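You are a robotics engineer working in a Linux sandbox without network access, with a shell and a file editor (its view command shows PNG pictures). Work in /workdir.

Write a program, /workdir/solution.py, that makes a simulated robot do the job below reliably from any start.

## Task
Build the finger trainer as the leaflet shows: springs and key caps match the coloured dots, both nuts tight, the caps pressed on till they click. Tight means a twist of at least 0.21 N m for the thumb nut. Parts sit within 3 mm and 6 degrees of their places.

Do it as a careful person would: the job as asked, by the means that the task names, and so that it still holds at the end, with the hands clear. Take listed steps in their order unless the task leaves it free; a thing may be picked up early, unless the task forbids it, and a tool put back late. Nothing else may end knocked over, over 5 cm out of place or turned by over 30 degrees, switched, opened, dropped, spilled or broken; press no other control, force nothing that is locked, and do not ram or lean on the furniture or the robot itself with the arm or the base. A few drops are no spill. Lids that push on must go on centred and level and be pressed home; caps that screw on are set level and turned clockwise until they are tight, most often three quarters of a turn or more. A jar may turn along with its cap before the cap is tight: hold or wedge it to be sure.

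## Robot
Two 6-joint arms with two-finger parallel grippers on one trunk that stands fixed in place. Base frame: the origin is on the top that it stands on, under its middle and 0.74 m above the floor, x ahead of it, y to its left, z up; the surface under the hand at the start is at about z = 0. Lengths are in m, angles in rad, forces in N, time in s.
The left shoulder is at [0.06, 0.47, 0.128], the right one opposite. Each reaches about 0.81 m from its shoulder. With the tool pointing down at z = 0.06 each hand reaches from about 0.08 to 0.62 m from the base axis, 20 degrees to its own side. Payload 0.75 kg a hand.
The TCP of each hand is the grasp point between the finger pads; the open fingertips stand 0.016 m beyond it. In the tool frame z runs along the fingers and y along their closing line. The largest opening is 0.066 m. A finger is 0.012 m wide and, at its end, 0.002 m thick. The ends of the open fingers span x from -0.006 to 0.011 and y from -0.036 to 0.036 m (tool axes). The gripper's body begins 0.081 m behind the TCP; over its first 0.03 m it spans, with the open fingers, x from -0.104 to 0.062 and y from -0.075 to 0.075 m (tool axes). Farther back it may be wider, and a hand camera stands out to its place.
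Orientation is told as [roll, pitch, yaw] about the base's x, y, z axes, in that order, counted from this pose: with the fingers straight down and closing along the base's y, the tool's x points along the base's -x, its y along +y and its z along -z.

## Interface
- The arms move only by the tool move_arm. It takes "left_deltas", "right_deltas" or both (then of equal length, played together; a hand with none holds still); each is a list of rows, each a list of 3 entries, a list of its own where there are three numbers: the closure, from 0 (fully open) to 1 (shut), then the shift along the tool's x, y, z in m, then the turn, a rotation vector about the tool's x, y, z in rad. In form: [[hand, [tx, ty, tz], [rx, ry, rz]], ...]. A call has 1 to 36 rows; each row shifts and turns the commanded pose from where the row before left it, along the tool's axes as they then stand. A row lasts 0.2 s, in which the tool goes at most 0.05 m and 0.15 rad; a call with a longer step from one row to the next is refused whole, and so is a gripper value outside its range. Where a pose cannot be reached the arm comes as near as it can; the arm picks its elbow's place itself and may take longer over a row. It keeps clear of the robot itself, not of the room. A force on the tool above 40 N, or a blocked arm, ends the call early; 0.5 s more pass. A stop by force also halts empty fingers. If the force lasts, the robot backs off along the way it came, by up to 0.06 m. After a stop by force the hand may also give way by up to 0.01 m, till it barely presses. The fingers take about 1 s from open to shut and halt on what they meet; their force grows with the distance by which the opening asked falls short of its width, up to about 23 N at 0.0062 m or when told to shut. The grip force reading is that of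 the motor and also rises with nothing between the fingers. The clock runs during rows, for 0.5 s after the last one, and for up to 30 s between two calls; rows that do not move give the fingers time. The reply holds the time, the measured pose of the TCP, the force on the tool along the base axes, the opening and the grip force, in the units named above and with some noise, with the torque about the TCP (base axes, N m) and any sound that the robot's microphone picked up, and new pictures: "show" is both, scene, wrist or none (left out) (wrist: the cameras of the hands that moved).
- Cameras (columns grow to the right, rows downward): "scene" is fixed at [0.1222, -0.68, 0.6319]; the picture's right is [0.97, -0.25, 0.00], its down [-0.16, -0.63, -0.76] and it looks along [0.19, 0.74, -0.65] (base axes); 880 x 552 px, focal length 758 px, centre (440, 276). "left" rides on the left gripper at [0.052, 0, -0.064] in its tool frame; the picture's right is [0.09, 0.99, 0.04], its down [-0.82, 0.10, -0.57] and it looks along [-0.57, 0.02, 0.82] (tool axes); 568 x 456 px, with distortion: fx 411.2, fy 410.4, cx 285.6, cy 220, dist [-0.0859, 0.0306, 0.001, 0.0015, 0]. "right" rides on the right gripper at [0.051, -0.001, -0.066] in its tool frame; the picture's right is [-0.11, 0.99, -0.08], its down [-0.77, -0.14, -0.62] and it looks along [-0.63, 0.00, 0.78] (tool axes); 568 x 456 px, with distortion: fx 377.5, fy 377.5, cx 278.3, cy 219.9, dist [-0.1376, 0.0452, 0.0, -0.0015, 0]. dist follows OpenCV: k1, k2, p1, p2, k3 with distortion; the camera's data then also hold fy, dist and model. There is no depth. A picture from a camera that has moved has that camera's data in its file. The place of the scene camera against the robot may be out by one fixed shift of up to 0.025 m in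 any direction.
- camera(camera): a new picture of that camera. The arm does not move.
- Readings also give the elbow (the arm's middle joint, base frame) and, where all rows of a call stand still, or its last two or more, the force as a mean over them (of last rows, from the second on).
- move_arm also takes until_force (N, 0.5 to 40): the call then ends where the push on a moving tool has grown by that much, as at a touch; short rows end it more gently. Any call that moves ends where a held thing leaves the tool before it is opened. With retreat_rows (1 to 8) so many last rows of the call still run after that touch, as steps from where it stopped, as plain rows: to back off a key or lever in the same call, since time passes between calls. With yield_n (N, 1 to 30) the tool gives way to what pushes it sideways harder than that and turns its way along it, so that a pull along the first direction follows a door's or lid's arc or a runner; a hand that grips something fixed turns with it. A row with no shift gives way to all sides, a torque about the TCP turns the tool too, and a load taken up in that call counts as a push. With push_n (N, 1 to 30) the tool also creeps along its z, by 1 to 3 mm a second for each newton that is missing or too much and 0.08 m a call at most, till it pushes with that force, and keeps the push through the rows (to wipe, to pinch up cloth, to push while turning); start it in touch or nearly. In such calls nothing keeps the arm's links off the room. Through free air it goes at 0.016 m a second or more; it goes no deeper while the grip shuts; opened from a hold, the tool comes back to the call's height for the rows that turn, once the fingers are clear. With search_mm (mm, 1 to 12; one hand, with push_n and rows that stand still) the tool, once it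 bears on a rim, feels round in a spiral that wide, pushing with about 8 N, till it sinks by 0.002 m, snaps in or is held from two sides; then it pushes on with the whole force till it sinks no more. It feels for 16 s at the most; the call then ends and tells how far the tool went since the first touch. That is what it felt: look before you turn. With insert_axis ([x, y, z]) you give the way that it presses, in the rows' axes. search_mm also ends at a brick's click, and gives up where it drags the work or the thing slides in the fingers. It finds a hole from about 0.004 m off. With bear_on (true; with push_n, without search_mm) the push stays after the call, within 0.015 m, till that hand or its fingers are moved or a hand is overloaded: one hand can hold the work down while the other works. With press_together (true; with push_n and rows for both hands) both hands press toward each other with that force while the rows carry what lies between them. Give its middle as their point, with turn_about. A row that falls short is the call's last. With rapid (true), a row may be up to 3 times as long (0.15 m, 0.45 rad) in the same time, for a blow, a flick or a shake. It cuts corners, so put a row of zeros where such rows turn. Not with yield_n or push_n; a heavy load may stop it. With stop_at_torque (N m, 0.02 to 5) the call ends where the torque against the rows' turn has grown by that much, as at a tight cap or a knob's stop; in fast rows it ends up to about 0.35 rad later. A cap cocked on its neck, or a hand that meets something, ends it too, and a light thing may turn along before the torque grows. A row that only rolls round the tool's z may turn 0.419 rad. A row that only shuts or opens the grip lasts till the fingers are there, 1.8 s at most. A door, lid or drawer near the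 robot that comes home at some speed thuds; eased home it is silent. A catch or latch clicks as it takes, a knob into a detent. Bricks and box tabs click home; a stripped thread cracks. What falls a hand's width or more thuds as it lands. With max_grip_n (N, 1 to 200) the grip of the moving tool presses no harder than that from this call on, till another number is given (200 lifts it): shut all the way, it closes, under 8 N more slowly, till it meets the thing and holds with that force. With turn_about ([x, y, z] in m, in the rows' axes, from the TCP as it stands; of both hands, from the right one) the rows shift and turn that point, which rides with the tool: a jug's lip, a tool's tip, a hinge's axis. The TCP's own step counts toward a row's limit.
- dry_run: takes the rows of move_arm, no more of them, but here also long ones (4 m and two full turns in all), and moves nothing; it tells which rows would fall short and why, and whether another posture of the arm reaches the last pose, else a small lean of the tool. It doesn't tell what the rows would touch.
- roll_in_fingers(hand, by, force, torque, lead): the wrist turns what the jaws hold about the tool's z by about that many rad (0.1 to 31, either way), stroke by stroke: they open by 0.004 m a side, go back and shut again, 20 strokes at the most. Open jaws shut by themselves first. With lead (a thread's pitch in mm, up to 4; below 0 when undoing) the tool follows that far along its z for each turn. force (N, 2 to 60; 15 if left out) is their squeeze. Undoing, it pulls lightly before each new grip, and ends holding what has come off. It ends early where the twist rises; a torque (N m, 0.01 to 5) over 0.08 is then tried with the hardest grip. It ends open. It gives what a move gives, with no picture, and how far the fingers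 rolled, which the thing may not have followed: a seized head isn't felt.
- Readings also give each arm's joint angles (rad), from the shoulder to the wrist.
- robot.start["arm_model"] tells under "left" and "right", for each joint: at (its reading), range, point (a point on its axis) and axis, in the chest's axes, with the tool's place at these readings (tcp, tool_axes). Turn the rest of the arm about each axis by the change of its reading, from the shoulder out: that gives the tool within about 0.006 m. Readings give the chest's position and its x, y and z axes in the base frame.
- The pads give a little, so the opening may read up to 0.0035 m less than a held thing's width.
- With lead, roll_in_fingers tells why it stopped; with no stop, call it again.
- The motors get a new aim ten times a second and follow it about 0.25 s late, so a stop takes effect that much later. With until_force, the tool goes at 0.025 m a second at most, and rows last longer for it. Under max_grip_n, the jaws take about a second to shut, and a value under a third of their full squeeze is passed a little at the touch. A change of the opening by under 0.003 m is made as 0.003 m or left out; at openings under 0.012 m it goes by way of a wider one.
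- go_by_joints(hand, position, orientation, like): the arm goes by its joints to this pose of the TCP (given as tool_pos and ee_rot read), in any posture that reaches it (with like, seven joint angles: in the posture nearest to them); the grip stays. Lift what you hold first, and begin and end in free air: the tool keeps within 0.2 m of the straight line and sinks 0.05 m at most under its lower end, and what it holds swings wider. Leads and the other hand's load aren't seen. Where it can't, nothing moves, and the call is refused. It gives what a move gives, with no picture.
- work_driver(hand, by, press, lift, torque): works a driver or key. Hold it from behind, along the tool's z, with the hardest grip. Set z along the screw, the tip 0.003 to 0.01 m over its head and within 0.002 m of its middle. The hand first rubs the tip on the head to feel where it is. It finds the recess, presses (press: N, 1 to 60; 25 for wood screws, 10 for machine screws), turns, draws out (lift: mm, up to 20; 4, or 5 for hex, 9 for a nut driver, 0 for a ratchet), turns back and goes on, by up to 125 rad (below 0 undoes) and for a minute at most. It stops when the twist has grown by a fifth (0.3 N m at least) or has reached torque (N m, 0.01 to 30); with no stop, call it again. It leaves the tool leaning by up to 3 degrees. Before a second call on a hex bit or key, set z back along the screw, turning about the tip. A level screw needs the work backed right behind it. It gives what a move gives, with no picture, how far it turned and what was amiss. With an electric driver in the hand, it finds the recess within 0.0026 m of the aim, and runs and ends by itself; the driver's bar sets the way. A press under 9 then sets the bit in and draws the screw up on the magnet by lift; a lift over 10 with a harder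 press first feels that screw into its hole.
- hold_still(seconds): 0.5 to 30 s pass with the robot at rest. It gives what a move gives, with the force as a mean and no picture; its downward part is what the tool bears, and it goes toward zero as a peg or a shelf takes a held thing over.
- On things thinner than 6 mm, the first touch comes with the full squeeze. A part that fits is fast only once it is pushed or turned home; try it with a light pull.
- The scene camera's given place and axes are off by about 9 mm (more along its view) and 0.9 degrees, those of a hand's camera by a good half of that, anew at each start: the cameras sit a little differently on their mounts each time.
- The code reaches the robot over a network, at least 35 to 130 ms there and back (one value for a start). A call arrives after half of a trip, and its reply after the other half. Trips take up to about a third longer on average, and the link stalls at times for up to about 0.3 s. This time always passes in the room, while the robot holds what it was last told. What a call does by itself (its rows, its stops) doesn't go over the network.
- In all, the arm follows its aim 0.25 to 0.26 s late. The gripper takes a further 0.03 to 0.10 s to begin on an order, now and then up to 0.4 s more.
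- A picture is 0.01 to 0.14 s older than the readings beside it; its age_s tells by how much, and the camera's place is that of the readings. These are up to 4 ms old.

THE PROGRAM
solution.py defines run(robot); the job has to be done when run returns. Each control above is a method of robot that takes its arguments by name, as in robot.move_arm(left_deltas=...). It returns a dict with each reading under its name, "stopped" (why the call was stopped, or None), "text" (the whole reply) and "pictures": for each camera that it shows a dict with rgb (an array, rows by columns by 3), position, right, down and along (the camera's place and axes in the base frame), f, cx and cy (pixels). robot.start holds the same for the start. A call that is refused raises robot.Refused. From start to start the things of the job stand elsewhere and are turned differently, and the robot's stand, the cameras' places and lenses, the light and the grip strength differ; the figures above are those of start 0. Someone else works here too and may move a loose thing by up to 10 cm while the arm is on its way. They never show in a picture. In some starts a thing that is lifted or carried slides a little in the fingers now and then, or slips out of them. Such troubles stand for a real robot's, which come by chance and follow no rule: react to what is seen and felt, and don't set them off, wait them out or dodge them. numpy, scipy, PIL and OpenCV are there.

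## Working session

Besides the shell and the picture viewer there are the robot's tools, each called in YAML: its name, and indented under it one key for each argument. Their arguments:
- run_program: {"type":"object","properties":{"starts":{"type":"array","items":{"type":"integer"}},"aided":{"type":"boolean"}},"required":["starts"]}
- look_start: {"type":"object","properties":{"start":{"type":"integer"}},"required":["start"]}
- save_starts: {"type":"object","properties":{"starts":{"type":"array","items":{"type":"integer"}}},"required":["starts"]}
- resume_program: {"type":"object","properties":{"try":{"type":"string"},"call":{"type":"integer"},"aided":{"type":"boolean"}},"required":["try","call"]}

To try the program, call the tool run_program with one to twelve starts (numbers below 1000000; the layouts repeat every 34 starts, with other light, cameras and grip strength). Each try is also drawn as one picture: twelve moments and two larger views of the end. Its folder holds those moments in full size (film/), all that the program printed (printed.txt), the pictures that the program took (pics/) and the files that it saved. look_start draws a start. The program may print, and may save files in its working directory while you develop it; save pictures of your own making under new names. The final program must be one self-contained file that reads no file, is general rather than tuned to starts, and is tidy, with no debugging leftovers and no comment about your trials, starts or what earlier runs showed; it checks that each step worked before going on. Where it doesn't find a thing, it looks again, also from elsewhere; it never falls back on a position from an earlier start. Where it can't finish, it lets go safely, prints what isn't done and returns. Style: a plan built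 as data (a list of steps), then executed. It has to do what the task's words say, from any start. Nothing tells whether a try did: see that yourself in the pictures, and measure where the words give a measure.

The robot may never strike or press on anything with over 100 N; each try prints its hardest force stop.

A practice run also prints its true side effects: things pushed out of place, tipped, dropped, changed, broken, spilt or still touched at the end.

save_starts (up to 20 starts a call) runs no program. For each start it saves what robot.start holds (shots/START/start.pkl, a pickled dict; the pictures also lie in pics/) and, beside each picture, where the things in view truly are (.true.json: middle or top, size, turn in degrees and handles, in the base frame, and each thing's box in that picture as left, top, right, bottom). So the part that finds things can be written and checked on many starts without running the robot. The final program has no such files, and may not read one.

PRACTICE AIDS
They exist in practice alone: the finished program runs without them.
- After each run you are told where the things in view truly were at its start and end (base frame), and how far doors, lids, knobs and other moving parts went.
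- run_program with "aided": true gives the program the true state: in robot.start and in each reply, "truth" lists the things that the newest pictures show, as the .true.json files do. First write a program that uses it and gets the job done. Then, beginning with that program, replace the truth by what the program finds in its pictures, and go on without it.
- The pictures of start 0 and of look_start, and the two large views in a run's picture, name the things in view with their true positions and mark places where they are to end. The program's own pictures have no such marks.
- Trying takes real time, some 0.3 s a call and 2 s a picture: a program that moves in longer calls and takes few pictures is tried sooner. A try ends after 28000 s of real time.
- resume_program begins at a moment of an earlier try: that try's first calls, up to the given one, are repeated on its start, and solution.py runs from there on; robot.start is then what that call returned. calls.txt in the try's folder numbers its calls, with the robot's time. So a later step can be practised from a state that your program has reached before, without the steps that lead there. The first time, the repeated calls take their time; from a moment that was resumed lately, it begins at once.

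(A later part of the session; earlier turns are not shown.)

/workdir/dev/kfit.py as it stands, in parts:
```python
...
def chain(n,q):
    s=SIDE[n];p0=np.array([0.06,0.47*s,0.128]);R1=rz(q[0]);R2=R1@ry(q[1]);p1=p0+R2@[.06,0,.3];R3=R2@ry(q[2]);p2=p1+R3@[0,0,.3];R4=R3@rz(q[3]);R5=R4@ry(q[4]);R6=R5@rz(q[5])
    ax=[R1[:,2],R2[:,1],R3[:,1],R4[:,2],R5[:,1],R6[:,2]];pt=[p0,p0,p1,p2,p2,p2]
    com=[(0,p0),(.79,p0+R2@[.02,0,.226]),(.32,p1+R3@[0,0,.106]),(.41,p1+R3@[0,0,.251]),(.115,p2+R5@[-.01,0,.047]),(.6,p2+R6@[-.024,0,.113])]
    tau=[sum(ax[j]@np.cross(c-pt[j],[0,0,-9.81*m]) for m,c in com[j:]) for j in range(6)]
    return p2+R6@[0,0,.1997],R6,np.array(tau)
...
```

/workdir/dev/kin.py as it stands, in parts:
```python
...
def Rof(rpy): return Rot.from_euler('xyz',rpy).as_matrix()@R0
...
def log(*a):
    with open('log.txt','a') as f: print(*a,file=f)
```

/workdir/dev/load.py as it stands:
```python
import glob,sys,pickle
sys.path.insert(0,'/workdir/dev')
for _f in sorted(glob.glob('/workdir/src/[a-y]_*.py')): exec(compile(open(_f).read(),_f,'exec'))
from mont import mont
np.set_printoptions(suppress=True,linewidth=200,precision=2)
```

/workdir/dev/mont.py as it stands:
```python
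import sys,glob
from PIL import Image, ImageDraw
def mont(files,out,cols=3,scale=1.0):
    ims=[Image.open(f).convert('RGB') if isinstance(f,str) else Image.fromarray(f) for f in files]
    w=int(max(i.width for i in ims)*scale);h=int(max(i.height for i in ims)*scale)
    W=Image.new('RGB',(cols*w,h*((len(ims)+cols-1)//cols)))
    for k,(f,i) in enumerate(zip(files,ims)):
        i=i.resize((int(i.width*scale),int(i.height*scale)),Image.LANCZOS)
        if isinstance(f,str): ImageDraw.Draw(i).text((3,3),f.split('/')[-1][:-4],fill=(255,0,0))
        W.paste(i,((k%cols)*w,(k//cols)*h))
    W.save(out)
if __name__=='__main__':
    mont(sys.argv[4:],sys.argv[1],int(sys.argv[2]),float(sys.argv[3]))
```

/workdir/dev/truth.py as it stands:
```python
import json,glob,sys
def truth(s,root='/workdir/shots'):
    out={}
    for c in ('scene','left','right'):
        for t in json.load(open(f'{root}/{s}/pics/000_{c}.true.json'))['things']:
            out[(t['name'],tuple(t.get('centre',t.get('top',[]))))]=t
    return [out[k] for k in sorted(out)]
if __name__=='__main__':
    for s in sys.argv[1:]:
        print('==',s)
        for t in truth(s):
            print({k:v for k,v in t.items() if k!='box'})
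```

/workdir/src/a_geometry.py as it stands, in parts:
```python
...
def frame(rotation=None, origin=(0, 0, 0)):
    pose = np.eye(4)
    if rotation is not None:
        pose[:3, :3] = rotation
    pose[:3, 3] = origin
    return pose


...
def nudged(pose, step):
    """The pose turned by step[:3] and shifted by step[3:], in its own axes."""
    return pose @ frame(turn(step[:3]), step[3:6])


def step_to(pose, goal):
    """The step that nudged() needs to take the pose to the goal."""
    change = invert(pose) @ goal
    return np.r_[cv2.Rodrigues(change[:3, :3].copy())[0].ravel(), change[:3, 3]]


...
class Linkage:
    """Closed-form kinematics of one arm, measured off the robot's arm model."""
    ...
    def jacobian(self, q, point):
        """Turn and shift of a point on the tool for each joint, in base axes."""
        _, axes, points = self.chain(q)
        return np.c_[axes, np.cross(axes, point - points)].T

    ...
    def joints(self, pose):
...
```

View /workdir/start0/pics/000_scene.png

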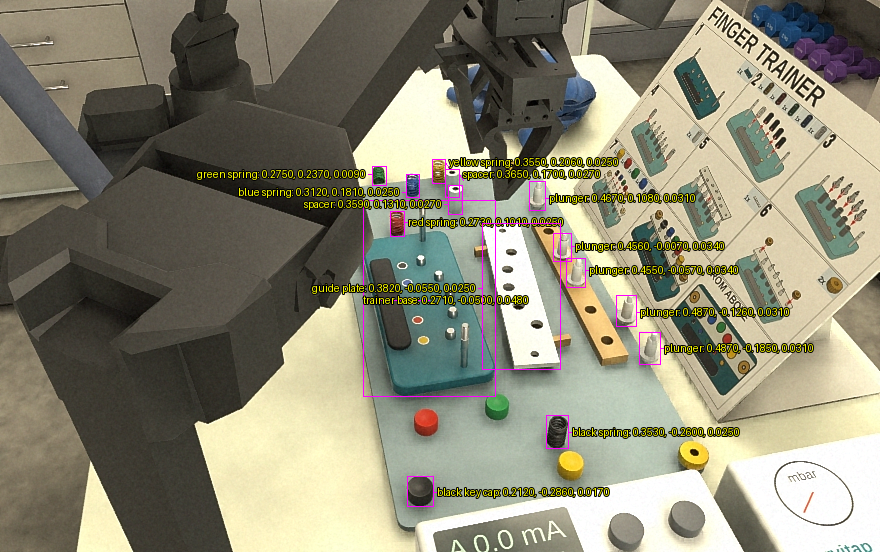

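```bash
cd /workdir && cat dev/kfit.py dev/finger.py solution.py; ls view runs/005_start12 runs/005_start12/pics; python dev/truth.py 0 3
```

```text
import sys; sys.path.insert(0,'/workdir/dev')
from kin import *;from cam import *
from scipy.optimize import least_squares
np.set_printoptions(suppress=True,linewidth=200,precision=2)
V=pickle.load(open('/workdir/dev/poses.pkl','rb'))
def chain(n,q):
    s=SIDE[n];p0=np.array([0.06,0.47*s,0.128]);R1=rz(q[0]);R2=R1@ry(q[1]);p1=p0+R2@[.06,0,.3];R3=R2@ry(q[2]);p2=p1+R3@[0,0,.3];R4=R3@rz(q[3]);R5=R4@ry(q[4]);R6=R5@rz(q[5])
    ax=[R1[:,2],R2[:,1],R3[:,1],R4[:,2],R5[:,1],R6[:,2]];pt=[p0,p0,p1,p2,p2,p2]
    com=[(0,p0),(.79,p0+R2@[.02,0,.226]),(.32,p1+R3@[0,0,.106]),(.41,p1+R3@[0,0,.251]),(.115,p2+R5@[-.01,0,.047]),(.6,p2+R6@[-.024,0,.113])]
    tau=[sum(ax[j]@np.cross(c-pt[j],[0,0,-9.81*m]) for m,c in com[j:]) for j in range(6)]
    return p2+R6@[0,0,.1997],R6,np.array(tau)
def q6(n,o):
    q=ik(n,np.array(o[n+'_tool_pos']),Rof(o[n+'_ee_rot']));s=SIDE[n]
    return q[[0,1,3,4,5,6]]*[-s,1,1,-s,1,-s]
if __name__=='__main__':
  for run in sorted({v.run for v in V}):
    W=[v for v in V if v.run==run and v.q<.3 and v.cnt>140]
    for v in W:
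        v.qq=q6(v.n,v.o);p,R,v.tau=chain(v.n,v.qq);v.cR=R.T@v.R0;v.cp=R.T@(v.p0-p)
    for mode in sys.argv[1:]:
        def res(x,rep=False):
            out=[];E=[]
            for v in W:
                a=x[5:][:24] if v.n=='left' else x[29:]
                dq=a[:6]+('c' in mode)*a[12:18]*v.tau+('b' in mode)*a[18:24]*np.tanh(v.tau/.03)
                p,R,_=chain(v.n,v.qq+dq);Rc=R@v.cR@Rot.from_rotvec(a[6:9]).as_matrix();pc=p+R@(v.cp+a[9:12])
                Rb=v.Rb@rz(x[3]);Rm=Rb@v.R;pm=Rb@v.p*v.s*(1+x[4])+v.pb+x[:3]
                e=Rot.from_matrix(Rm@Rc.T).as_rotvec();tg=v.pb+x[:3];t=pm+Rm@Rc.T@(tg-pc)-tg
                out+=[e/.003,t/.0005];E.append(np.r_[np.degrees(e),t*1e3])
            if rep: return np.array(E)
            return np.r_[np.concatenate(out),x/np.r_[[.0005]*3,.006,.02,([.04]*6+[.006]*3+[.003]*3+[.05]*6+[.02]*6)*2]]
        r=least_squares(res,np.zeros(53),max_nfev=5);E=res(r.x,True)
        print(run,mode,len(W),'rms',np.sqrt((E**2).mean(0)),'base',r.x[:3]*1e3,np.degrees(r.x[3]).round(2),r.x[4].round(4))
        if mode==sys.argv[-1]:
          for a in (r.x[5:29],r.x[29:]): print('   off',np.degrees(a[:6]),'cam',np.degrees(a[6:9]),a[9:12]*1e3,'c',np.degrees(a[13:18]),'b',np.degrees(a[19:24]))
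from load import *
from cam import views, View as V0
from kin import Rof
from scipy.optimize import least_squares
st=pickle.load(open('/workdir/shots/12/start.pkl','rb'))
LK={n:Linkage(st['arm_model'][n],np.array(st['chest position'])) for n in('left','right')}
print({n:vars(l) for n,l in LK.items()})
V=pickle.load(open('/workdir/dev/poses.pkl','rb'))
def tool(o,n): return frame(Rof(o[n+'_ee_rot']),o[n+'_tool_pos'])
CAL={}
for run in sorted({v.run for v in V}):
    W=[v for v in V if v.run==run and v.q<.3 and v.cnt>140];M={}
    for n in LK:
        Ms=[invert(tool(v.o,n))@frame(v.R0,v.p0) for v in W if v.n==n];M[n]=nudged(Ms[0],np.mean([step_to(Ms[0],m) for m in Ms],0))
    for v in W: v.qq=LK[v.n].joints(frame(v.R0,v.p0)@invert(M[v.n]))
    def res(x):
        out=[]
        for v in W:
            a=x[5:17] if v.n=='left' else x[17:]
            C=LK[v.n].pose(v.qq+a[:6])@frame(M[v.n][:3,:3]@turn(a[6:9]),M[v.n][:3,3]+a[9:12])
            out.append(step_to(frame(v.Rb@about_z(x[3]),v.pb+x[:3]),C@invert(frame(v.R,v.p*v.s*(1+x[4]))))/([.003]*3+[.0003]*3))
        return np.r_[np.concatenate(out),x/np.r_[.0005,.0005,.005,.006,.002,([.04]*6+[.006]*3+[.006]*3)*2]]
    x=least_squares(res,np.zeros(29),max_nfev=5).x
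    print(run,x[:5]*1e3)
    for n,a in (('left',x[5:17]),('right',x[17:])): CAL[run,n]=(a[:6],frame(M[n][:3,:3]@turn(a[6:9]),M[n][:3,3]+a[9:12]))
pickle.dump(CAL,open('/workdir/dev/cal.pkl','wb'))
import numpy as np, time, pickle, os
from scipy.spatial.transform import Rotation as Rot
R0=np.diag([-1.,1,-1])
def Rof(rpy): return Rot.from_euler('xyz',rpy).as_matrix()@R0
def rx(a): c,s=np.cos(a),np.sin(a);return np.array([[1,0,0],[0,c,-s],[0,s,c]])
def ry(a): c,s=np.cos(a),np.sin(a);return np.array([[c,0,s],[0,1,0],[-s,0,c]])
def rz(a): c,s=np.cos(a),np.sin(a);return np.array([[c,-s,0],[s,c,0],[0,0,1]])
SIDE={'left':1,'right':-1}
def fk(n,q7):
    s=SIDE[n];q=np.array(q7)[[0,1,3,4,5,6]]
    p=np.array([0.06,0.47*s,0.128]);R=rz(-s*q[0])@ry(q[1])
    p=p+R@[0.06,0,0.3];R=R@ry(q[2])
    p=p+R@[0,0,0.3];R=R@rz(-s*q[3])@ry(q[4])@rz(-s*q[5])
    return p+R@[0,0,0.1997],R
def ik(n,p,R):
    s=SIDE[n]
    w=p-R[:,2]*0.1997-[0.06,0.47*s,0.128]
    a=np.arctan2(w[1],w[0]);r=np.hypot(w[0],w[1]);d=np.linalg.norm(w)
    L1=np.hypot(.06,.3);L2=.3;o=np.arctan2(.06,.3)
    c=(d*d-L1*L1-L2*L2)/(2*L1*L2)
    if abs(c)>1: return None
    e=np.arccos(c)
    q2=np.arctan2(r,w[2])-np.arctan2(L2*np.sin(e),L1+L2*c)-o;q3=e+o
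    M=(rz(a)@ry(q2+q3)).T@R
    q5=np.arccos(M[2,2]);q4=np.arctan2(M[1,2],M[0,2]);q6=np.arctan2(M[2,1],-M[2,0])
    return np.array([-s*a,q2,0,q3,-s*q4,q5,-s*q6])
def wd(n,p,R): return np.linalg.norm(p-R[:,2]*0.1997-[0.06,0.47*SIDE[n],0.128])
def ori(yaw,pitch=0): return rz(np.radians(yaw))@ry(np.radians(pitch))@R0
LOG=[]
class Arm:
    def __init__(s,robot,n):
        s.r=robot;s.n=n;s.take(robot.start);s.cp=s.p.copy();s.cR=s.R.copy();s.g=0
    def take(s,o):
        s.p=np.array(o[s.n+'_tool_pos']);s.R=Rof(o[s.n+'_ee_rot']);s.o=o
    def go(s,p,R,g=None,show=None,nmin=1,still=0,**kw):
        if g is not None: s.g=g
        p=np.array(p,float)
        if wd(s.n,p,R)>0.598: log('skip',p,wd(s.n,p,R));return
        rv=Rot.from_matrix(s.cR.T@R).as_rotvec()
        n=int(max(nmin,np.ceil(np.linalg.norm(p-s.cp)/0.03),np.ceil(np.linalg.norm(rv)/0.14)))
        rows=[];Rc=s.cR
        for i in range(n):
            rows.append([s.g,list(Rc.T@(p-s.cp)/n),list(rv/n)]);Rc=Rc@Rot.from_rotvec(rv/n).as_matrix()
        rows+=[[s.g,[0,0,0],[0,0,0]]]*still
        if show: kw['show']=show
        t=time.time()
        o=s.r.move_arm(**{s.n+'_deltas':rows},**kw)
        s.cp=p;s.cR=R;s.take(o)
        log(s.n[0],(p*1e3).round(1),'err',((s.p-p)*1e3).round(1),np.degrees(Rot.from_matrix(s.R@R.T).as_rotvec()).round(1),'dq',((np.array(o[s.n+'_joint angles'])-ik(s.n,p,R))*1e3).round(0)[[0,1,3,4,5,6]],'F',o[s.n+'_ft_force'],o['clock'],'%.1f'%(time.time()-t),o['stopped'])
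        LOG.append((s.n,p,R,o))
        return o
def log(*a):
    with open('log.txt','a') as f: print(*a,file=f)
def run(robot):
    np.set_printoptions(suppress=True,linewidth=200)
    L=Arm(robot,'left');R=Arm(robot,'right')
    R.go([0.25,-0.3,0.3],ori(0))
    m=np.array([1,1,0,1,1,1,1.])
    for P,Q in (([0.28,0.06,0.17],ori(0)),([0.3,0.25,0.15],ori(0))):
        P=np.array(P)
        o=robot.go_by_joints(hand='left',position=list(P),orientation=[0,0,0]);L.take(o);L.cp=P;L.cR=Q
        log('gbj',o['clock'],L.p-P,o['left_ee_rot'])
        log(robot.dry_run(left_deltas=[[0,[0,0,0],[0,0,0]]])['text'])
        L.go(P,Q)
        q=ik('left',P,Q)
        for d in [60]+[60+.7*i for i in range(14)]+[70+2*i for i in range(5)]+[78-4*i for i in range(14)]+[26-.7*i for i in range(10)]:
            o=L.go(*fk('left',q+m*d/1e3))
            log('  ##',round(d,1),((ik('left',L.p,L.R)-q)*1e3).round(1)[[0,1,3,4,5,6]],((np.array(o['left_joint angles'])-q)*1e3).round(0)[[0,1,3,4,5,6]],o['left_ft_force'])
    pickle.dump(LOG,open('log.pkl','wb'))
runs/005_start12:
calls.txt
film
film.png
log.pkl
log.txt
pics
printed.txt
solution.py

runs/005_start12/pics:
000_left.json
000_left.png
000_right.json
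000_right.png
000_scene.json
000_scene.png
001_right.json
001_right.png
002_right.json
002_right.png
003_right.json
003_right.png
006_right.json
006_right.png
007_right.json
007_right.png
008_right.json
008_right.png
011_left.json
011_left.png
012_left.json
012_left.png
014_left.json
014_left.png
015_left.json
015_left.png
016_left.json
016_left.png
017_left.json
017_left.png
019_left.json
019_left.png
020_left.json
020_left.png
022_left.json
022_left.png
024_left.json
024_left.png
025_left.json
025_left.png
026_left.json
026_left.png
026_scene.json
026_scene.png
027_left.json
027_left.png
028_left.json
028_left.png
029_left.json
029_left.png
031_left.json
031_left.png
032_left.json
032_left.png
036_right.json
036_right.png
036_scene.json
036_scene.png
038_right.json
038_right.png
038_scene.json
038_scene.png

view:
a.png
b.png
m0.png
m1.png
m2.png
== 0
{'name': 'black key cap', 'centre': [0.212, -0.286, 0.017], 'size': [0.024, 0.024, 0.014], 'yaw': -162.0, 'tilt': 0, 'foot_top_z': [0.01, 0.024]}
{'name': 'black spring', 'centre': [0.353, -0.26, 0.025], 'size': [0.018, 0.018, 0.03], 'yaw': 111.0, 'tilt': 0, 'foot_top_z': [0.01, 0.039]}
{'name': 'blue key cap', 'centre': [0.308, -0.335, 0.011], 'size': [0.024, 0.024, 0.014], 'yaw': 154.0, 'tilt': 84, 'foot_top_z': [-0.005, 0.028]}
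{'name': 'blue spring', 'centre': [0.312, 0.181, 0.025], 'size': [0.018, 0.018, 0.03], 'yaw': 39.0, 'tilt': 0, 'foot_top_z': [0.01, 0.039]}
{'name': 'green spring', 'centre': [0.275, 0.237, 0.009], 'size': [0.018, 0.018, 0.03], 'yaw': -8.0, 'tilt': 90, 'foot_top_z': [-0.003, 0.02]}
{'name': 'guide plate', 'centre': [0.382, -0.055, 0.025], 'size': [0.242, 0.048, 0.006], 'yaw': 81.0, 'tilt': 0, 'foot_top_z': [0.022, 0.028]}
{'name': 'plunger', 'centre': [0.455, -0.057, 0.034], 'size': [0.022, 0.022, 0.043], 'yaw': 47.0, 'tilt': 0, 'foot_top_z': [0.013, 0.055]}
{'name': 'plunger', 'centre': [0.456, -0.007, 0.034], 'size': [0.022, 0.022, 0.043], 'yaw': -92.0, 'tilt': 0, 'foot_top_z': [0.013, 0.055]}
{'name': 'plunger', 'centre': [0.467, 0.108, 0.031], 'size': [0.022, 0.022, 0.043], 'yaw': 160.0, 'tilt': 0, 'foot_top_z': [0.01, 0.052]}
{'name': 'plunger', 'centre': [0.487, -0.185, 0.031], 'size': [0.022, 0.022, 0.043], 'yaw': 53.0, 'tilt': 0, 'foot_top_z': [0.01, 0.052]}
{'name': 'plunger', 'centre': [0.487, -0.126, 0.031], 'size': [0.022, 0.022, 0.043], 'yaw': 69.0, 'tilt': 0, 'foot_top_z': [0.01, 0.052]}
{'name': 'red spring', 'centre': [0.273, 0.101, 0.025], 'size': [0.018, 0.018, 0.03], 'yaw': 144.0, 'tilt': 0, 'foot_top_z': [0.01, 0.039]}
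{'name': 'spacer', 'centre': [0.359, 0.131, 0.027], 'size': [0.018, 0.018, 0.035], 'yaw': 85.0, 'tilt': 0, 'foot_top_z': [0.01, 0.044]}
{'name': 'spacer', 'centre': [0.365, 0.17, 0.027], 'size': [0.018, 0.018, 0.035], 'yaw': 88.0, 'tilt': 0, 'foot_top_z': [0.01, 0.044]}
{'name': 'trainer base', 'centre': [0.271, -0.05, 0.048], 'size': [0.248, 0.109, 0.076], 'yaw': -92.0, 'tilt': 0, 'foot_top_z': [0.01, 0.086]}
{'name': 'yellow spring', 'centre': [0.355, 0.206, 0.025], 'size': [0.018, 0.018, 0.03], 'yaw': 135.0, 'tilt': 0, 'foot_top_z': [0.01, 0.039]}
== 3
{'name': 'black key cap', 'centre': [0.382, -0.232, 0.018], 'size': [0.025, 0.025, 0.015], 'yaw': 13.0, 'tilt': 0, 'foot_top_z': [0.01, 0.025]}
{'name': 'black spring', 'centre': [0.298, 0.169, 0.026], 'size': [0.019, 0.019, 0.032], 'yaw': -63.0, 'tilt': 0, 'foot_top_z': [0.01, 0.042]}
{'name': 'blue key cap', 'centre': [0.259, -0.157, 0.018], 'size': [0.025, 0.025, 0.015], 'yaw': -56.0, 'tilt': 0, 'foot_top_z': [0.01, 0.025]}
{'name': 'blue spring', 'centre': [0.336, -0.231, 0.026], 'size': [0.019, 0.019, 0.032], 'yaw': -140.0, 'tilt': 0, 'foot_top_z': [0.01, 0.042]}
{'name': 'green spring', 'centre': [0.294, 0.272, 0.026], 'size': [0.019, 0.019, 0.032], 'yaw': -99.0, 'tilt': 0, 'foot_top_z': [0.01, 0.042]}
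{'name': 'guide plate', 'centre': [0.405, -0.004, 0.026], 'size': [0.257, 0.051, 0.006], 'yaw': 83.0, 'tilt': 0, 'foot_top_z': [0.023, 0.029]}
{'name': 'plunger', 'centre': [0.469, -0.112, 0.036], 'size': [0.023, 0.023, 0.045], 'yaw': -93.0, 'tilt': 0, 'foot_top_z': [0.013, 0.059]}
{'name': 'plunger', 'centre': [0.471, -0.059, 0.036], 'size': [0.023, 0.023, 0.045], 'yaw': 165.0, 'tilt': 0, 'foot_top_z': [0.013, 0.059]}
{'name': 'plunger', 'centre': [0.498, 0.218, 0.033], 'size': [0.023, 0.023, 0.045], 'yaw': -30.0, 'tilt': 0, 'foot_top_z': [0.01, 0.056]}
{'name': 'plunger', 'centre': [0.509, -0.006, 0.033], 'size': [0.023, 0.023, 0.045], 'yaw': -26.0, 'tilt': 0, 'foot_top_z': [0.01, 0.056]}
{'name': 'plunger', 'centre': [0.528, 0.063, 0.024], 'size': [0.023, 0.023, 0.045], 'yaw': -92.0, 'tilt': 80, 'foot_top_z': [0.007, 0.041]}
{'name': 'red spring', 'centre': [0.268, 0.22, 0.026], 'size': [0.019, 0.019, 0.032], 'yaw': -51.0, 'tilt': 0, 'foot_top_z': [0.01, 0.042]}
{'name': 'spacer', 'centre': [0.32, 0.244, 0.029], 'size': [0.019, 0.019, 0.037], 'yaw': -75.0, 'tilt': 0, 'foot_top_z': [0.01, 0.047]}
{'name': 'spacer', 'centre': [0.389, 0.167, 0.029], 'size': [0.019, 0.019, 0.037], 'yaw': -30.0, 'tilt': 0, 'foot_top_z': [0.01, 0.047]}
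{'name': 'trainer base', 'centre': [0.278, 0.004, 0.051], 'size': [0.264, 0.116, 0.081], 'yaw': -93.0, 'tilt': 0, 'foot_top_z': [0.01, 0.091]}
{'name': 'yellow spring', 'centre': [0.413, 0.259, 0.026], 'size': [0.019, 0.019, 0.032], 'yaw': -22.0, 'tilt': 0, 'foot_top_z': [0.01, 0.042]}
```

```bash
cd /workdir && P=runs/005_start12/pics; python dev/mont.py view/a.png 3 1 $P/001_right.png $P/002_right.png $P/003_right.png $P/006_right.png $P/007_right.png $P/008_right.png $P/011_left.png $P/012_left.png $P/014_left.png; python dev/mont.py view/b.png 3 1 $P/015_left.png $P/016_left.png $P/017_left.png $P/019_left.png $P/020_left.png $P/022_left.png $P/024_left.png $P/025_left.png $P/031_left.png
```

```text
(no output)
```

View /workdir/view/a.png

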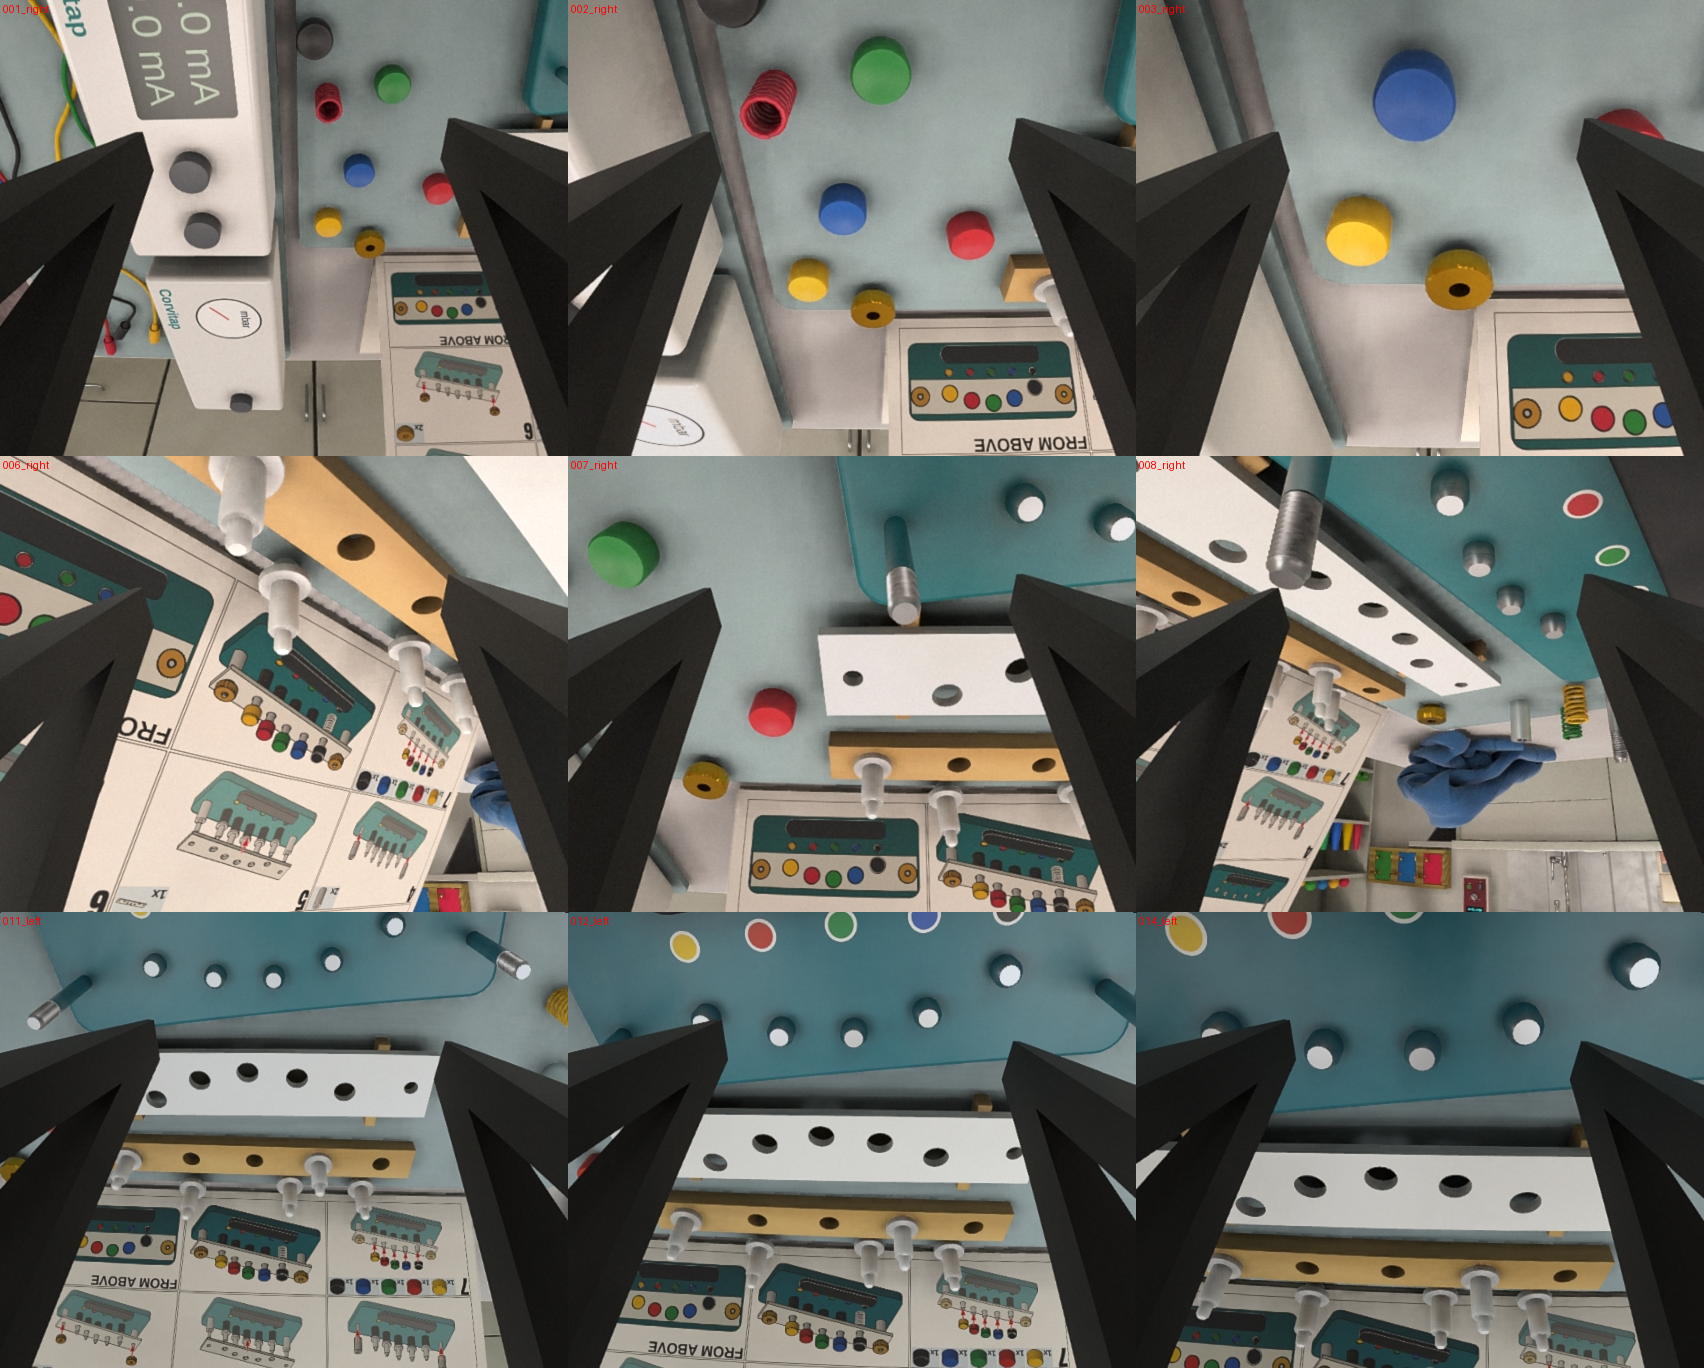

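View /workdir/view/b.png

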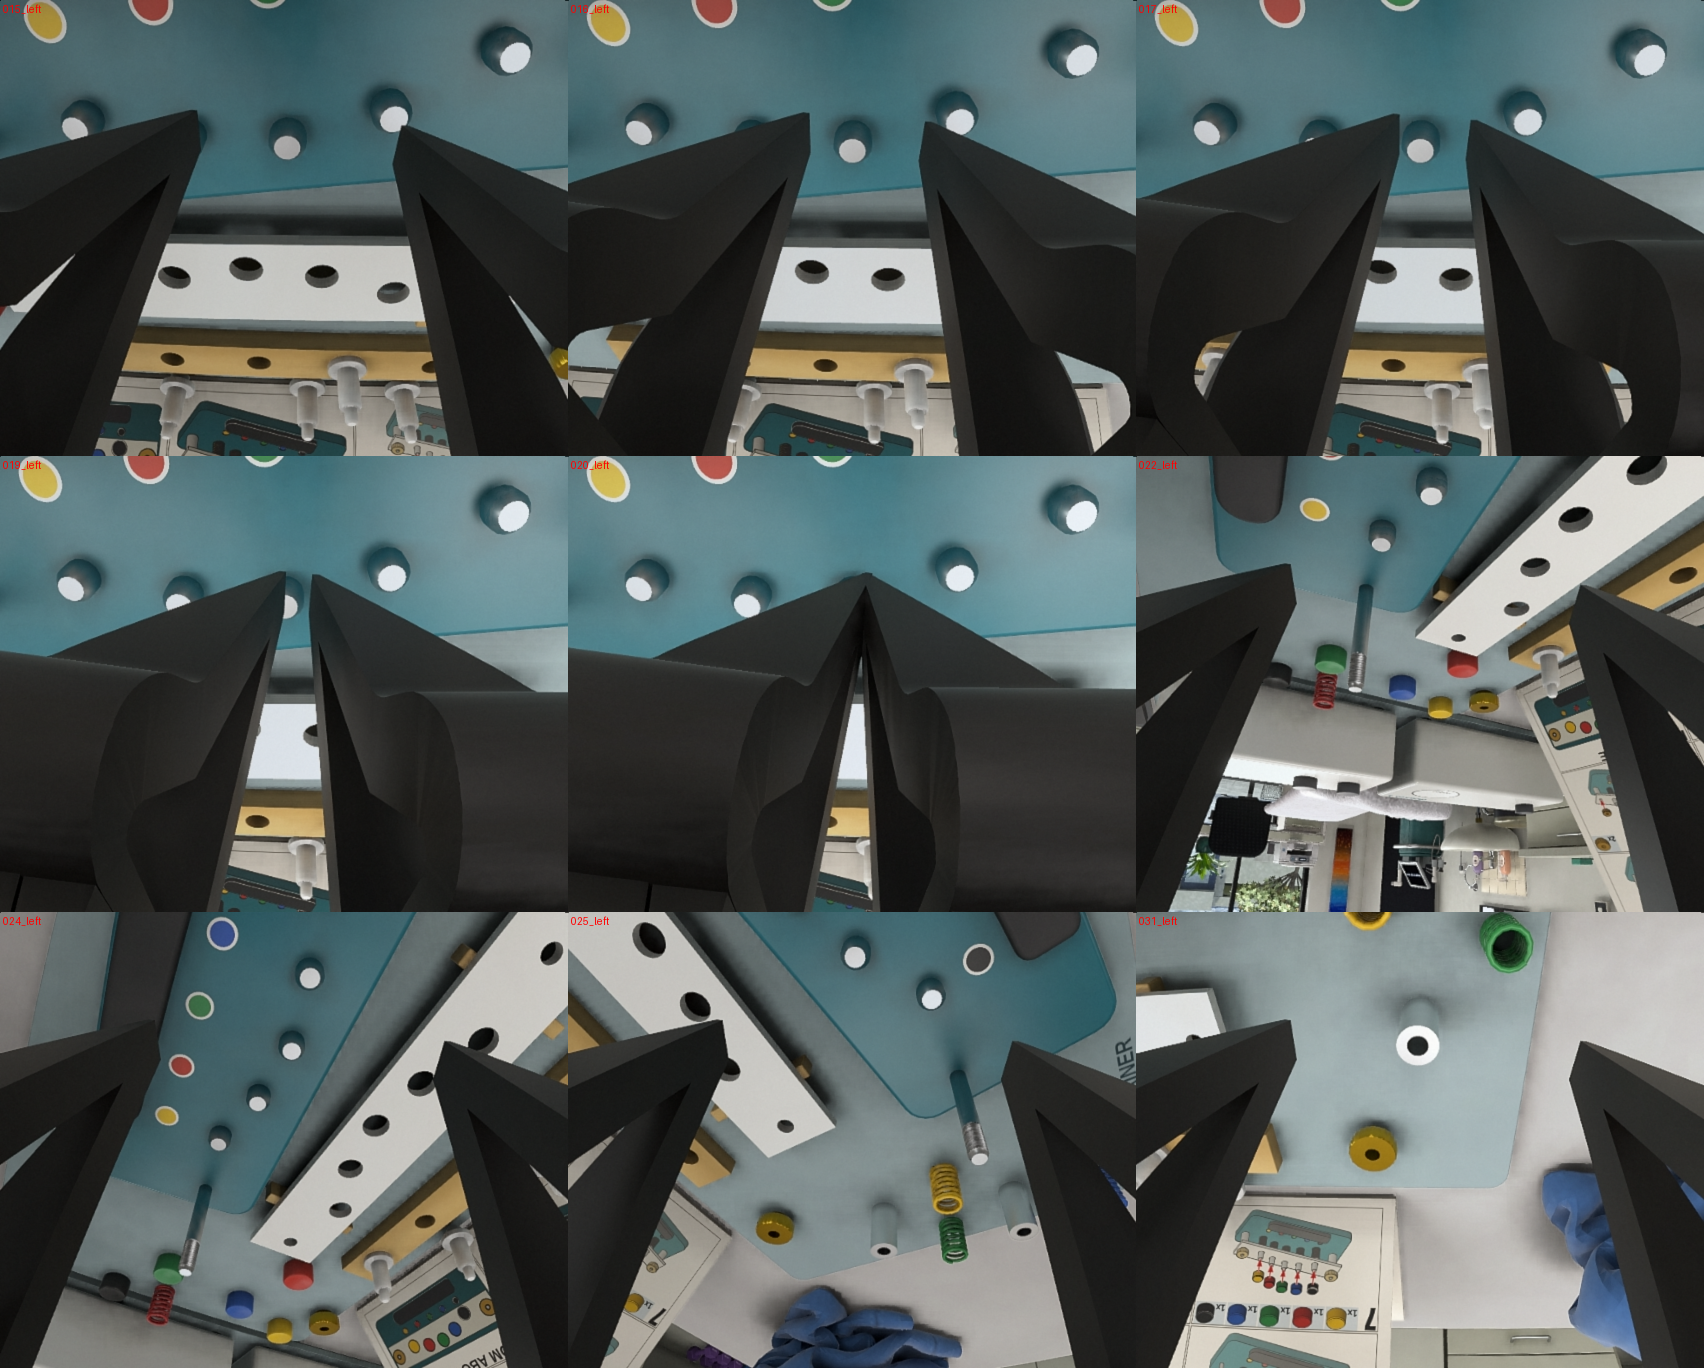

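save_starts:
  starts: [34,37,68]

```text
shots/34: start.pkl, pics/000_scene.true.json, pics/000_right.true.json, pics/000_left.true.json
shots/37: start.pkl, pics/000_scene.true.json, pics/000_right.true.json, pics/000_left.true.json
shots/68: start.pkl, pics/000_scene.true.json, pics/000_right.true.json, pics/000_left.true.json
```

```bash
cd /workdir && df -h . | tail -1; cat > dev/lag.py <<'E'
from load import *
from kin import Rof
import importlib.util
st=pickle.load(open('/workdir/shots/12/start.pkl','rb'))
LK={n:Linkage(st['arm_model'][n],np.array(st['chest position'])) for n in('left','right')}
from kfit import chain
for r in (12,16,3,21,13,7):
  L=pickle.load(open(f'/workdir/runs/006_start{r}/log.pkl','rb'))
  for n in LK:
    prev=None;D=[]
    for m,p,R,o in L:
        if m!=n: continue
        C=frame(R,p);qc=LK[n].joints(C);T=frame(Rof(o[n+'_ee_rot']),o[n+'_tool_pos']);q=LK[n].joints(T)
        if prev is not None:
            s=step_to(C,prev);d=qc-LK[n].joints(nudged(C,s*.25));d2=qc-LK[n].joints(nudged(C,s*.02))
            tau=chain(n,q)[2];tm=LK[n].jacobian(q,T[:3,3]).T@np.r_[o[n+'_moment'],o[n+'_ft_force']]
            D.append([q-qc,np.where((abs(d)>.03)&(d*d2>0),np.sign(d),0),tau,tm])
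        prev=C
    D=np.array(D);out=[]
    for j in range(6):
        e,d,t,tm=D[:,:,j].T;k=d!=0
        A=np.c_[np.ones(len(e)),d,t*(j>0)][k];c=np.linalg.lstsq(A,e[k]*1e3,rcond=None)[0]
        B=np.c_[e,t*(j>0),np.ones(len(e))];kk=np.linalg.lstsq(B,tm,rcond=None)[0]
        out.append('%5.1f %5.1f %5.1f s%3.1f k%4.0f|'%(*c,np.std(A@c-e[k]*1e3),kk[0]))
    print('%2d'%r,n[0],*out)
E
cd dev && python lag.py
```

```text
/dev/vda        252G  2.0G   80G   3% /
12 l  -1.3  -1.5   0.0 s2.2 k   8| -20.4 -19.4   4.4 s3.3 k -16| -144.5 -13.4  42.5 s5.6 k 199|   3.2  -5.1 -17.6 s4.1 k  -9|  -0.1  -4.5  -2.3 s3.9 k-146|  -1.0  -2.2 -35.9 s3.4 k   2|
12 r   1.8  -0.8   0.0 s2.3 k  56| -24.5 -20.6   4.6 s3.7 k   5| -15.0  -3.9   4.6 s6.2 k 175|  -5.1   0.6  -3.8 s1.9 k  10|  -1.0  -4.3   6.6 s4.0 k -43|  -3.3  -1.3  58.8 s2.8 k   2|
16 l  -0.6  -1.5   0.0 s1.6 k  86| -22.2 -21.0   4.4 s1.3 k -44| -110.8  -7.9  31.4 s2.5 k 437|   2.1  -2.0   3.5 s3.5 k  12|   2.4  -4.3  -5.7 s2.6 k-269|   2.9  -2.1  77.4 s4.5 k   2|
16 r   2.0  -1.5   0.0 s1.5 k  -2| -24.6 -22.3   5.1 s2.6 k  -2| -228.0  -9.9  65.0 s5.9 k 215|  -3.6  -0.9  -1.1 s1.8 k   2|   2.9  -3.6  -9.4 s3.9 k-129|   1.5  -2.4  -9.3 s2.9 k   4|
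 3 l  -0.4  -2.2   0.0 s1.7 k  42| -24.3 -22.4   5.5 s5.1 k -43| -209.2 -10.6  58.6 s8.6 k 191|   3.8  -4.9 -19.0 s3.3 k  17|   5.5  -4.7  -0.4 s6.8 k -66|   0.4  -4.3  84.0 s3.9 k   1|
 3 r   1.1  -1.7   0.0 s2.2 k  11| -16.5 -17.2   3.9 s3.8 k -11| -95.5  -2.3  26.1 s7.7 k  94|  -4.6  -3.0 -11.5 s3.1 k   8|   3.4  -1.3   4.4 s5.3 k  29|   2.0  -1.5  40.6 s3.3 k   2|
21 l  -1.5  -1.8   0.0 s2.3 k  23| -19.5 -22.0   4.3 s4.4 k -18| -207.2  -9.9  59.6 s8.2 k 171|   4.7  -4.0  -9.5 s5.5 k   5|   3.7  -6.1 -20.3 s4.5 k-112|   0.7  -2.5 -110.3 s4.9 k   1|
21 r   1.6  -1.2   0.0 s1.7 k  22| -20.6 -22.6   3.8 s5.4 k -12| 174.8  -4.5 -47.3 s8.7 k 196|  -6.4  -5.1 -19.0 s5.4 k  -5|  -8.1  -1.9  36.2 s6.1 k-138|   0.1  -2.0  -6.7 s3.4 k   1|
13 l  -0.9  -1.5   0.0 s2.0 k  44| -24.2 -20.1   5.3 s2.2 k  -8| -70.0  -6.5  18.9 s4.0 k 243|   1.8  -4.0   2.9 s5.2 k   1|   4.2  -4.2 -11.0 s3.0 k -35|  -0.7  -1.7  19.5 s3.0 k   2|
13 r   0.4  -2.6   0.0 s1.4 k  43| -22.6 -22.6   4.9 s2.3 k -25| -249.3 -10.7  69.1 s5.5 k 269|  -1.3  -2.3  -4.8 s3.2 k  12|   6.6  -5.7 -25.1 s3.6 k-148|   0.1  -2.2  66.2 s3.4 k   3|
 7 l   0.6  -3.2   0.0 s2.2 k   9| -23.6 -19.8   4.4 s3.1 k -44| -270.3  -3.0  72.9 s5.5 k 161|   3.3  -7.7 -23.3 s5.4 k  -1|   4.3  -0.4  -0.3 s4.5 k -54|  -1.3  -4.3  83.1 s3.2 k   2|
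 7 r   2.4  -3.2   0.0 s3.2 k  64|  -1.5 -14.6   2.1 s7.1 k  -2|   8.8  -5.2  -1.9 s8.0 k 164|  -5.1  -4.0 -15.5 s3.0 k   7|  -0.0  -2.9  -4.6 s4.5 k  67|   0.7  -5.1  -6.4 s4.5 k   1|
```

```bash
cd /workdir && python dev/truth.py 34 37 68 | cut -c1-135; python -c "
import pickle
L=pickle.load(open('runs/006_start12/log.pkl','rb'));print(L[3][3]['text'])"; cat runs/006_start12/calls.txt | head -5
```

```text
== 34
{'name': 'black key cap', 'centre': [0.212, -0.286, 0.017], 'size': [0.024, 0.024, 0.014], 'yaw': -162.0, 'tilt': 0, 'foot_top_z': [0.0
{'name': 'black spring', 'centre': [0.353, -0.26, 0.025], 'size': [0.018, 0.018, 0.03], 'yaw': 111.0, 'tilt': 0, 'foot_top_z': [0.01, 0
{'name': 'blue key cap', 'centre': [0.308, -0.335, 0.011], 'size': [0.024, 0.024, 0.014], 'yaw': 154.0, 'tilt': 84, 'foot_top_z': [-0.0
{'name': 'blue spring', 'centre': [0.312, 0.181, 0.025], 'size': [0.018, 0.018, 0.03], 'yaw': 39.0, 'tilt': 0, 'foot_top_z': [0.01, 0.0
{'name': 'green spring', 'centre': [0.275, 0.237, 0.009], 'size': [0.018, 0.018, 0.03], 'yaw': -8.0, 'tilt': 90, 'foot_top_z': [-0.003,
{'name': 'guide plate', 'centre': [0.382, -0.055, 0.025], 'size': [0.242, 0.048, 0.006], 'yaw': 81.0, 'tilt': 0, 'foot_top_z': [0.022, 
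{'name': 'plunger', 'centre': [0.455, -0.057, 0.034], 'size': [0.022, 0.022, 0.043], 'yaw': 47.0, 'tilt': 0, 'foot_top_z': [0.013, 0.05
{'name': 'plunger', 'centre': [0.456, -0.007, 0.034], 'size': [0.022, 0.022, 0.043], 'yaw': -92.0, 'tilt': 0, 'foot_top_z': [0.013, 0.0
{'name': 'plunger', 'centre': [0.467, 0.108, 0.031], 'size': [0.022, 0.022, 0.043], 'yaw': 160.0, 'tilt': 0, 'foot_top_z': [0.01, 0.052
{'name': 'plunger', 'centre': [0.487, -0.185, 0.031], 'size': [0.022, 0.022, 0.043], 'yaw': 53.0, 'tilt': 0, 'foot_top_z': [0.01, 0.052
{'name': 'plunger', 'centre': [0.487, -0.126, 0.031], 'size': [0.022, 0.022, 0.043], 'yaw': 69.0, 'tilt': 0, 'foot_top_z': [0.01, 0.052
{'name': 'red spring', 'centre': [0.273, 0.101, 0.025], 'size': [0.018, 0.018, 0.03], 'yaw': 144.0, 'tilt': 0, 'foot_top_z': [0.01, 0.0
{'name': 'spacer', 'centre': [0.359, 0.131, 0.027], 'size': [0.018, 0.018, 0.035], 'yaw': 85.0, 'tilt': 0, 'foot_top_z': [0.01, 0.044]}
{'name': 'spacer', 'centre': [0.365, 0.17, 0.027], 'size': [0.018, 0.018, 0.035], 'yaw': 88.0, 'tilt': 0, 'foot_top_z': [0.01, 0.044]}
{'name': 'trainer base', 'centre': [0.271, -0.05, 0.048], 'size': [0.248, 0.109, 0.076], 'yaw': -92.0, 'tilt': 0, 'foot_top_z': [0.01, 
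{'name': 'yellow spring', 'centre': [0.355, 0.206, 0.025], 'size': [0.018, 0.018, 0.03], 'yaw': 135.0, 'tilt': 0, 'foot_top_z': [0.01, 
== 37
{'name': 'black key cap', 'centre': [0.382, -0.232, 0.018], 'size': [0.025, 0.025, 0.015], 'yaw': 13.0, 'tilt': 0, 'foot_top_z': [0.01,
{'name': 'black spring', 'centre': [0.298, 0.169, 0.026], 'size': [0.019, 0.019, 0.032], 'yaw': -63.0, 'tilt': 0, 'foot_top_z': [0.01, 
{'name': 'blue key cap', 'centre': [0.259, -0.157, 0.018], 'size': [0.025, 0.025, 0.015], 'yaw': -56.0, 'tilt': 0, 'foot_top_z': [0.01,
{'name': 'blue spring', 'centre': [0.336, -0.231, 0.026], 'size': [0.019, 0.019, 0.032], 'yaw': -140.0, 'tilt': 0, 'foot_top_z': [0.01,
{'name': 'green spring', 'centre': [0.294, 0.272, 0.026], 'size': [0.019, 0.019, 0.032], 'yaw': -99.0, 'tilt': 0, 'foot_top_z': [0.01, 
{'name': 'guide plate', 'centre': [0.405, -0.004, 0.026], 'size': [0.257, 0.051, 0.006], 'yaw': 83.0, 'tilt': 0, 'foot_top_z': [0.023, 
{'name': 'plunger', 'centre': [0.469, -0.112, 0.036], 'size': [0.023, 0.023, 0.045], 'yaw': -93.0, 'tilt': 0, 'foot_top_z': [0.013, 0.0
{'name': 'plunger', 'centre': [0.471, -0.059, 0.036], 'size': [0.023, 0.023, 0.045], 'yaw': 165.0, 'tilt': 0, 'foot_top_z': [0.013, 0.0
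{'name': 'plunger', 'centre': [0.498, 0.218, 0.033], 'size': [0.023, 0.023, 0.045], 'yaw': -30.0, 'tilt': 0, 'foot_top_z': [0.01, 0.056
{'name': 'plunger', 'centre': [0.509, -0.006, 0.033], 'size': [0.023, 0.023, 0.045], 'yaw': -26.0, 'tilt': 0, 'foot_top_z': [0.01, 0.05
{'name': 'plunger', 'centre': [0.528, 0.063, 0.024], 'size': [0.023, 0.023, 0.045], 'yaw': -92.0, 'tilt': 80, 'foot_top_z': [0.007, 0.0
{'name': 'red spring', 'centre': [0.268, 0.22, 0.026], 'size': [0.019, 0.019, 0.032], 'yaw': -51.0, 'tilt': 0, 'foot_top_z': [0.01, 0.0
{'name': 'spacer', 'centre': [0.32, 0.244, 0.029], 'size': [0.019, 0.019, 0.037], 'yaw': -75.0, 'tilt': 0, 'foot_top_z': [0.01, 0.047]}
{'name': 'spacer', 'centre': [0.389, 0.167, 0.029], 'size': [0.019, 0.019, 0.037], 'yaw': -30.0, 'tilt': 0, 'foot_top_z': [0.01, 0.047]
{'name': 'trainer base', 'centre': [0.278, 0.004, 0.051], 'size': [0.264, 0.116, 0.081], 'yaw': -93.0, 'tilt': 0, 'foot_top_z': [0.01, 
{'name': 'yellow spring', 'centre': [0.413, 0.259, 0.026], 'size': [0.019, 0.019, 0.032], 'yaw': -22.0, 'tilt': 0, 'foot_top_z': [0.01,
== 68
{'name': 'black key cap', 'centre': [0.212, -0.286, 0.017], 'size': [0.024, 0.024, 0.014], 'yaw': -162.0, 'tilt': 0, 'foot_top_z': [0.0
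{'name': 'black spring', 'centre': [0.353, -0.26, 0.025], 'size': [0.018, 0.018, 0.03], 'yaw': 111.0, 'tilt': 0, 'foot_top_z': [0.01, 0
{'name': 'blue key cap', 'centre': [0.308, -0.335, 0.011], 'size': [0.024, 0.024, 0.014], 'yaw': 154.0, 'tilt': 84, 'foot_top_z': [-0.0
{'name': 'blue spring', 'centre': [0.312, 0.181, 0.025], 'size': [0.018, 0.018, 0.03], 'yaw': 39.0, 'tilt': 0, 'foot_top_z': [0.01, 0.0
{'name': 'green spring', 'centre': [0.275, 0.237, 0.009], 'size': [0.018, 0.018, 0.03], 'yaw': -8.0, 'tilt': 90, 'foot_top_z': [-0.003,
{'name': 'guide plate', 'centre': [0.382, -0.055, 0.025], 'size': [0.242, 0.048, 0.006], 'yaw': 81.0, 'tilt': 0, 'foot_top_z': [0.022, 
{'name': 'plunger', 'centre': [0.455, -0.057, 0.034], 'size': [0.022, 0.022, 0.043], 'yaw': 47.0, 'tilt': 0, 'foot_top_z': [0.013, 0.05
{'name': 'plunger', 'centre': [0.456, -0.007, 0.034], 'size': [0.022, 0.022, 0.043], 'yaw': -92.0, 'tilt': 0, 'foot_top_z': [0.013, 0.0
{'name': 'plunger', 'centre': [0.467, 0.108, 0.031], 'size': [0.022, 0.022, 0.043], 'yaw': 160.0, 'tilt': 0, 'foot_top_z': [0.01, 0.052
{'name': 'plunger', 'centre': [0.487, -0.185, 0.031], 'size': [0.022, 0.022, 0.043], 'yaw': 53.0, 'tilt': 0, 'foot_top_z': [0.01, 0.052
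{'name': 'plunger', 'centre': [0.487, -0.126, 0.031], 'size': [0.022, 0.022, 0.043], 'yaw': 69.0, 'tilt': 0, 'foot_top_z': [0.01, 0.052
{'name': 'red spring', 'centre': [0.273, 0.101, 0.025], 'size': [0.018, 0.018, 0.03], 'yaw': 144.0, 'tilt': 0, 'foot_top_z': [0.01, 0.0
{'name': 'spacer', 'centre': [0.359, 0.131, 0.027], 'size': [0.018, 0.018, 0.035], 'yaw': 85.0, 'tilt': 0, 'foot_top_z': [0.01, 0.044]}
{'name': 'spacer', 'centre': [0.365, 0.17, 0.027], 'size': [0.018, 0.018, 0.035], 'yaw': 88.0, 'tilt': 0, 'foot_top_z': [0.01, 0.044]}
{'name': 'trainer base', 'centre': [0.271, -0.05, 0.048], 'size': [0.248, 0.109, 0.076], 'yaw': -92.0, 'tilt': 0, 'foot_top_z': [0.01, 
{'name': 'yellow spring', 'centre': [0.355, 0.206, 0.025], 'size': [0.018, 0.018, 0.03], 'yaw': 135.0, 'tilt': 0, 'foot_top_z': [0.01, 
clock: 9.4
left_tool_pos: [0.4002, 0.0998, 0.1774]
left_ee_rot: [0.213, -0.18, 3.14]
left_ft_force: [-12.3, 10.2, -5.4]
left_mean force: [-11.65, 9.82, -5.46]
left_moment: [-0.12, -0.23, 0.07]
left_grip_width: 0.066
left_grasp_force: 0.0
left_joint angles: [0.719, 0.511, 0.0, 1.03, 0.276, 1.592, -2.4]
left_elbow: [0.2091, 0.339, 0.361]
right_tool_pos: [0.2521, -0.3477, 0.2479]
right_ee_rot: [0.003, 0.002, -0.003]
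right_ft_force: [6.0, 4.6, 3.8]
right_mean force: [6.12, 4.97, 3.08]
right_moment: [0.09, -0.26, -0.05]
right_grip_width: 0.066
right_grasp_force: 0.1
right_joint angles: [0.562, -0.431, 0.0, 1.929, 0.005, 1.646, 0.565]
right_elbow: [0.0, -0.5081, 0.4249]
left joints allow a turn about the tool's z of: [0.524, -5.411]
chest position: [0.0002, -0.0002, 0.1279]
chest axes: [[1.0, 0.0, 0.0], [0.0, 1.0, 0.0], [0.0, 0.0, 1.0]]
1 2.4 s move_arm
2 4.6 s move_arm
3 6.8 s move_arm
4 9.4 s move_arm
5 11.6 s move_arm
```

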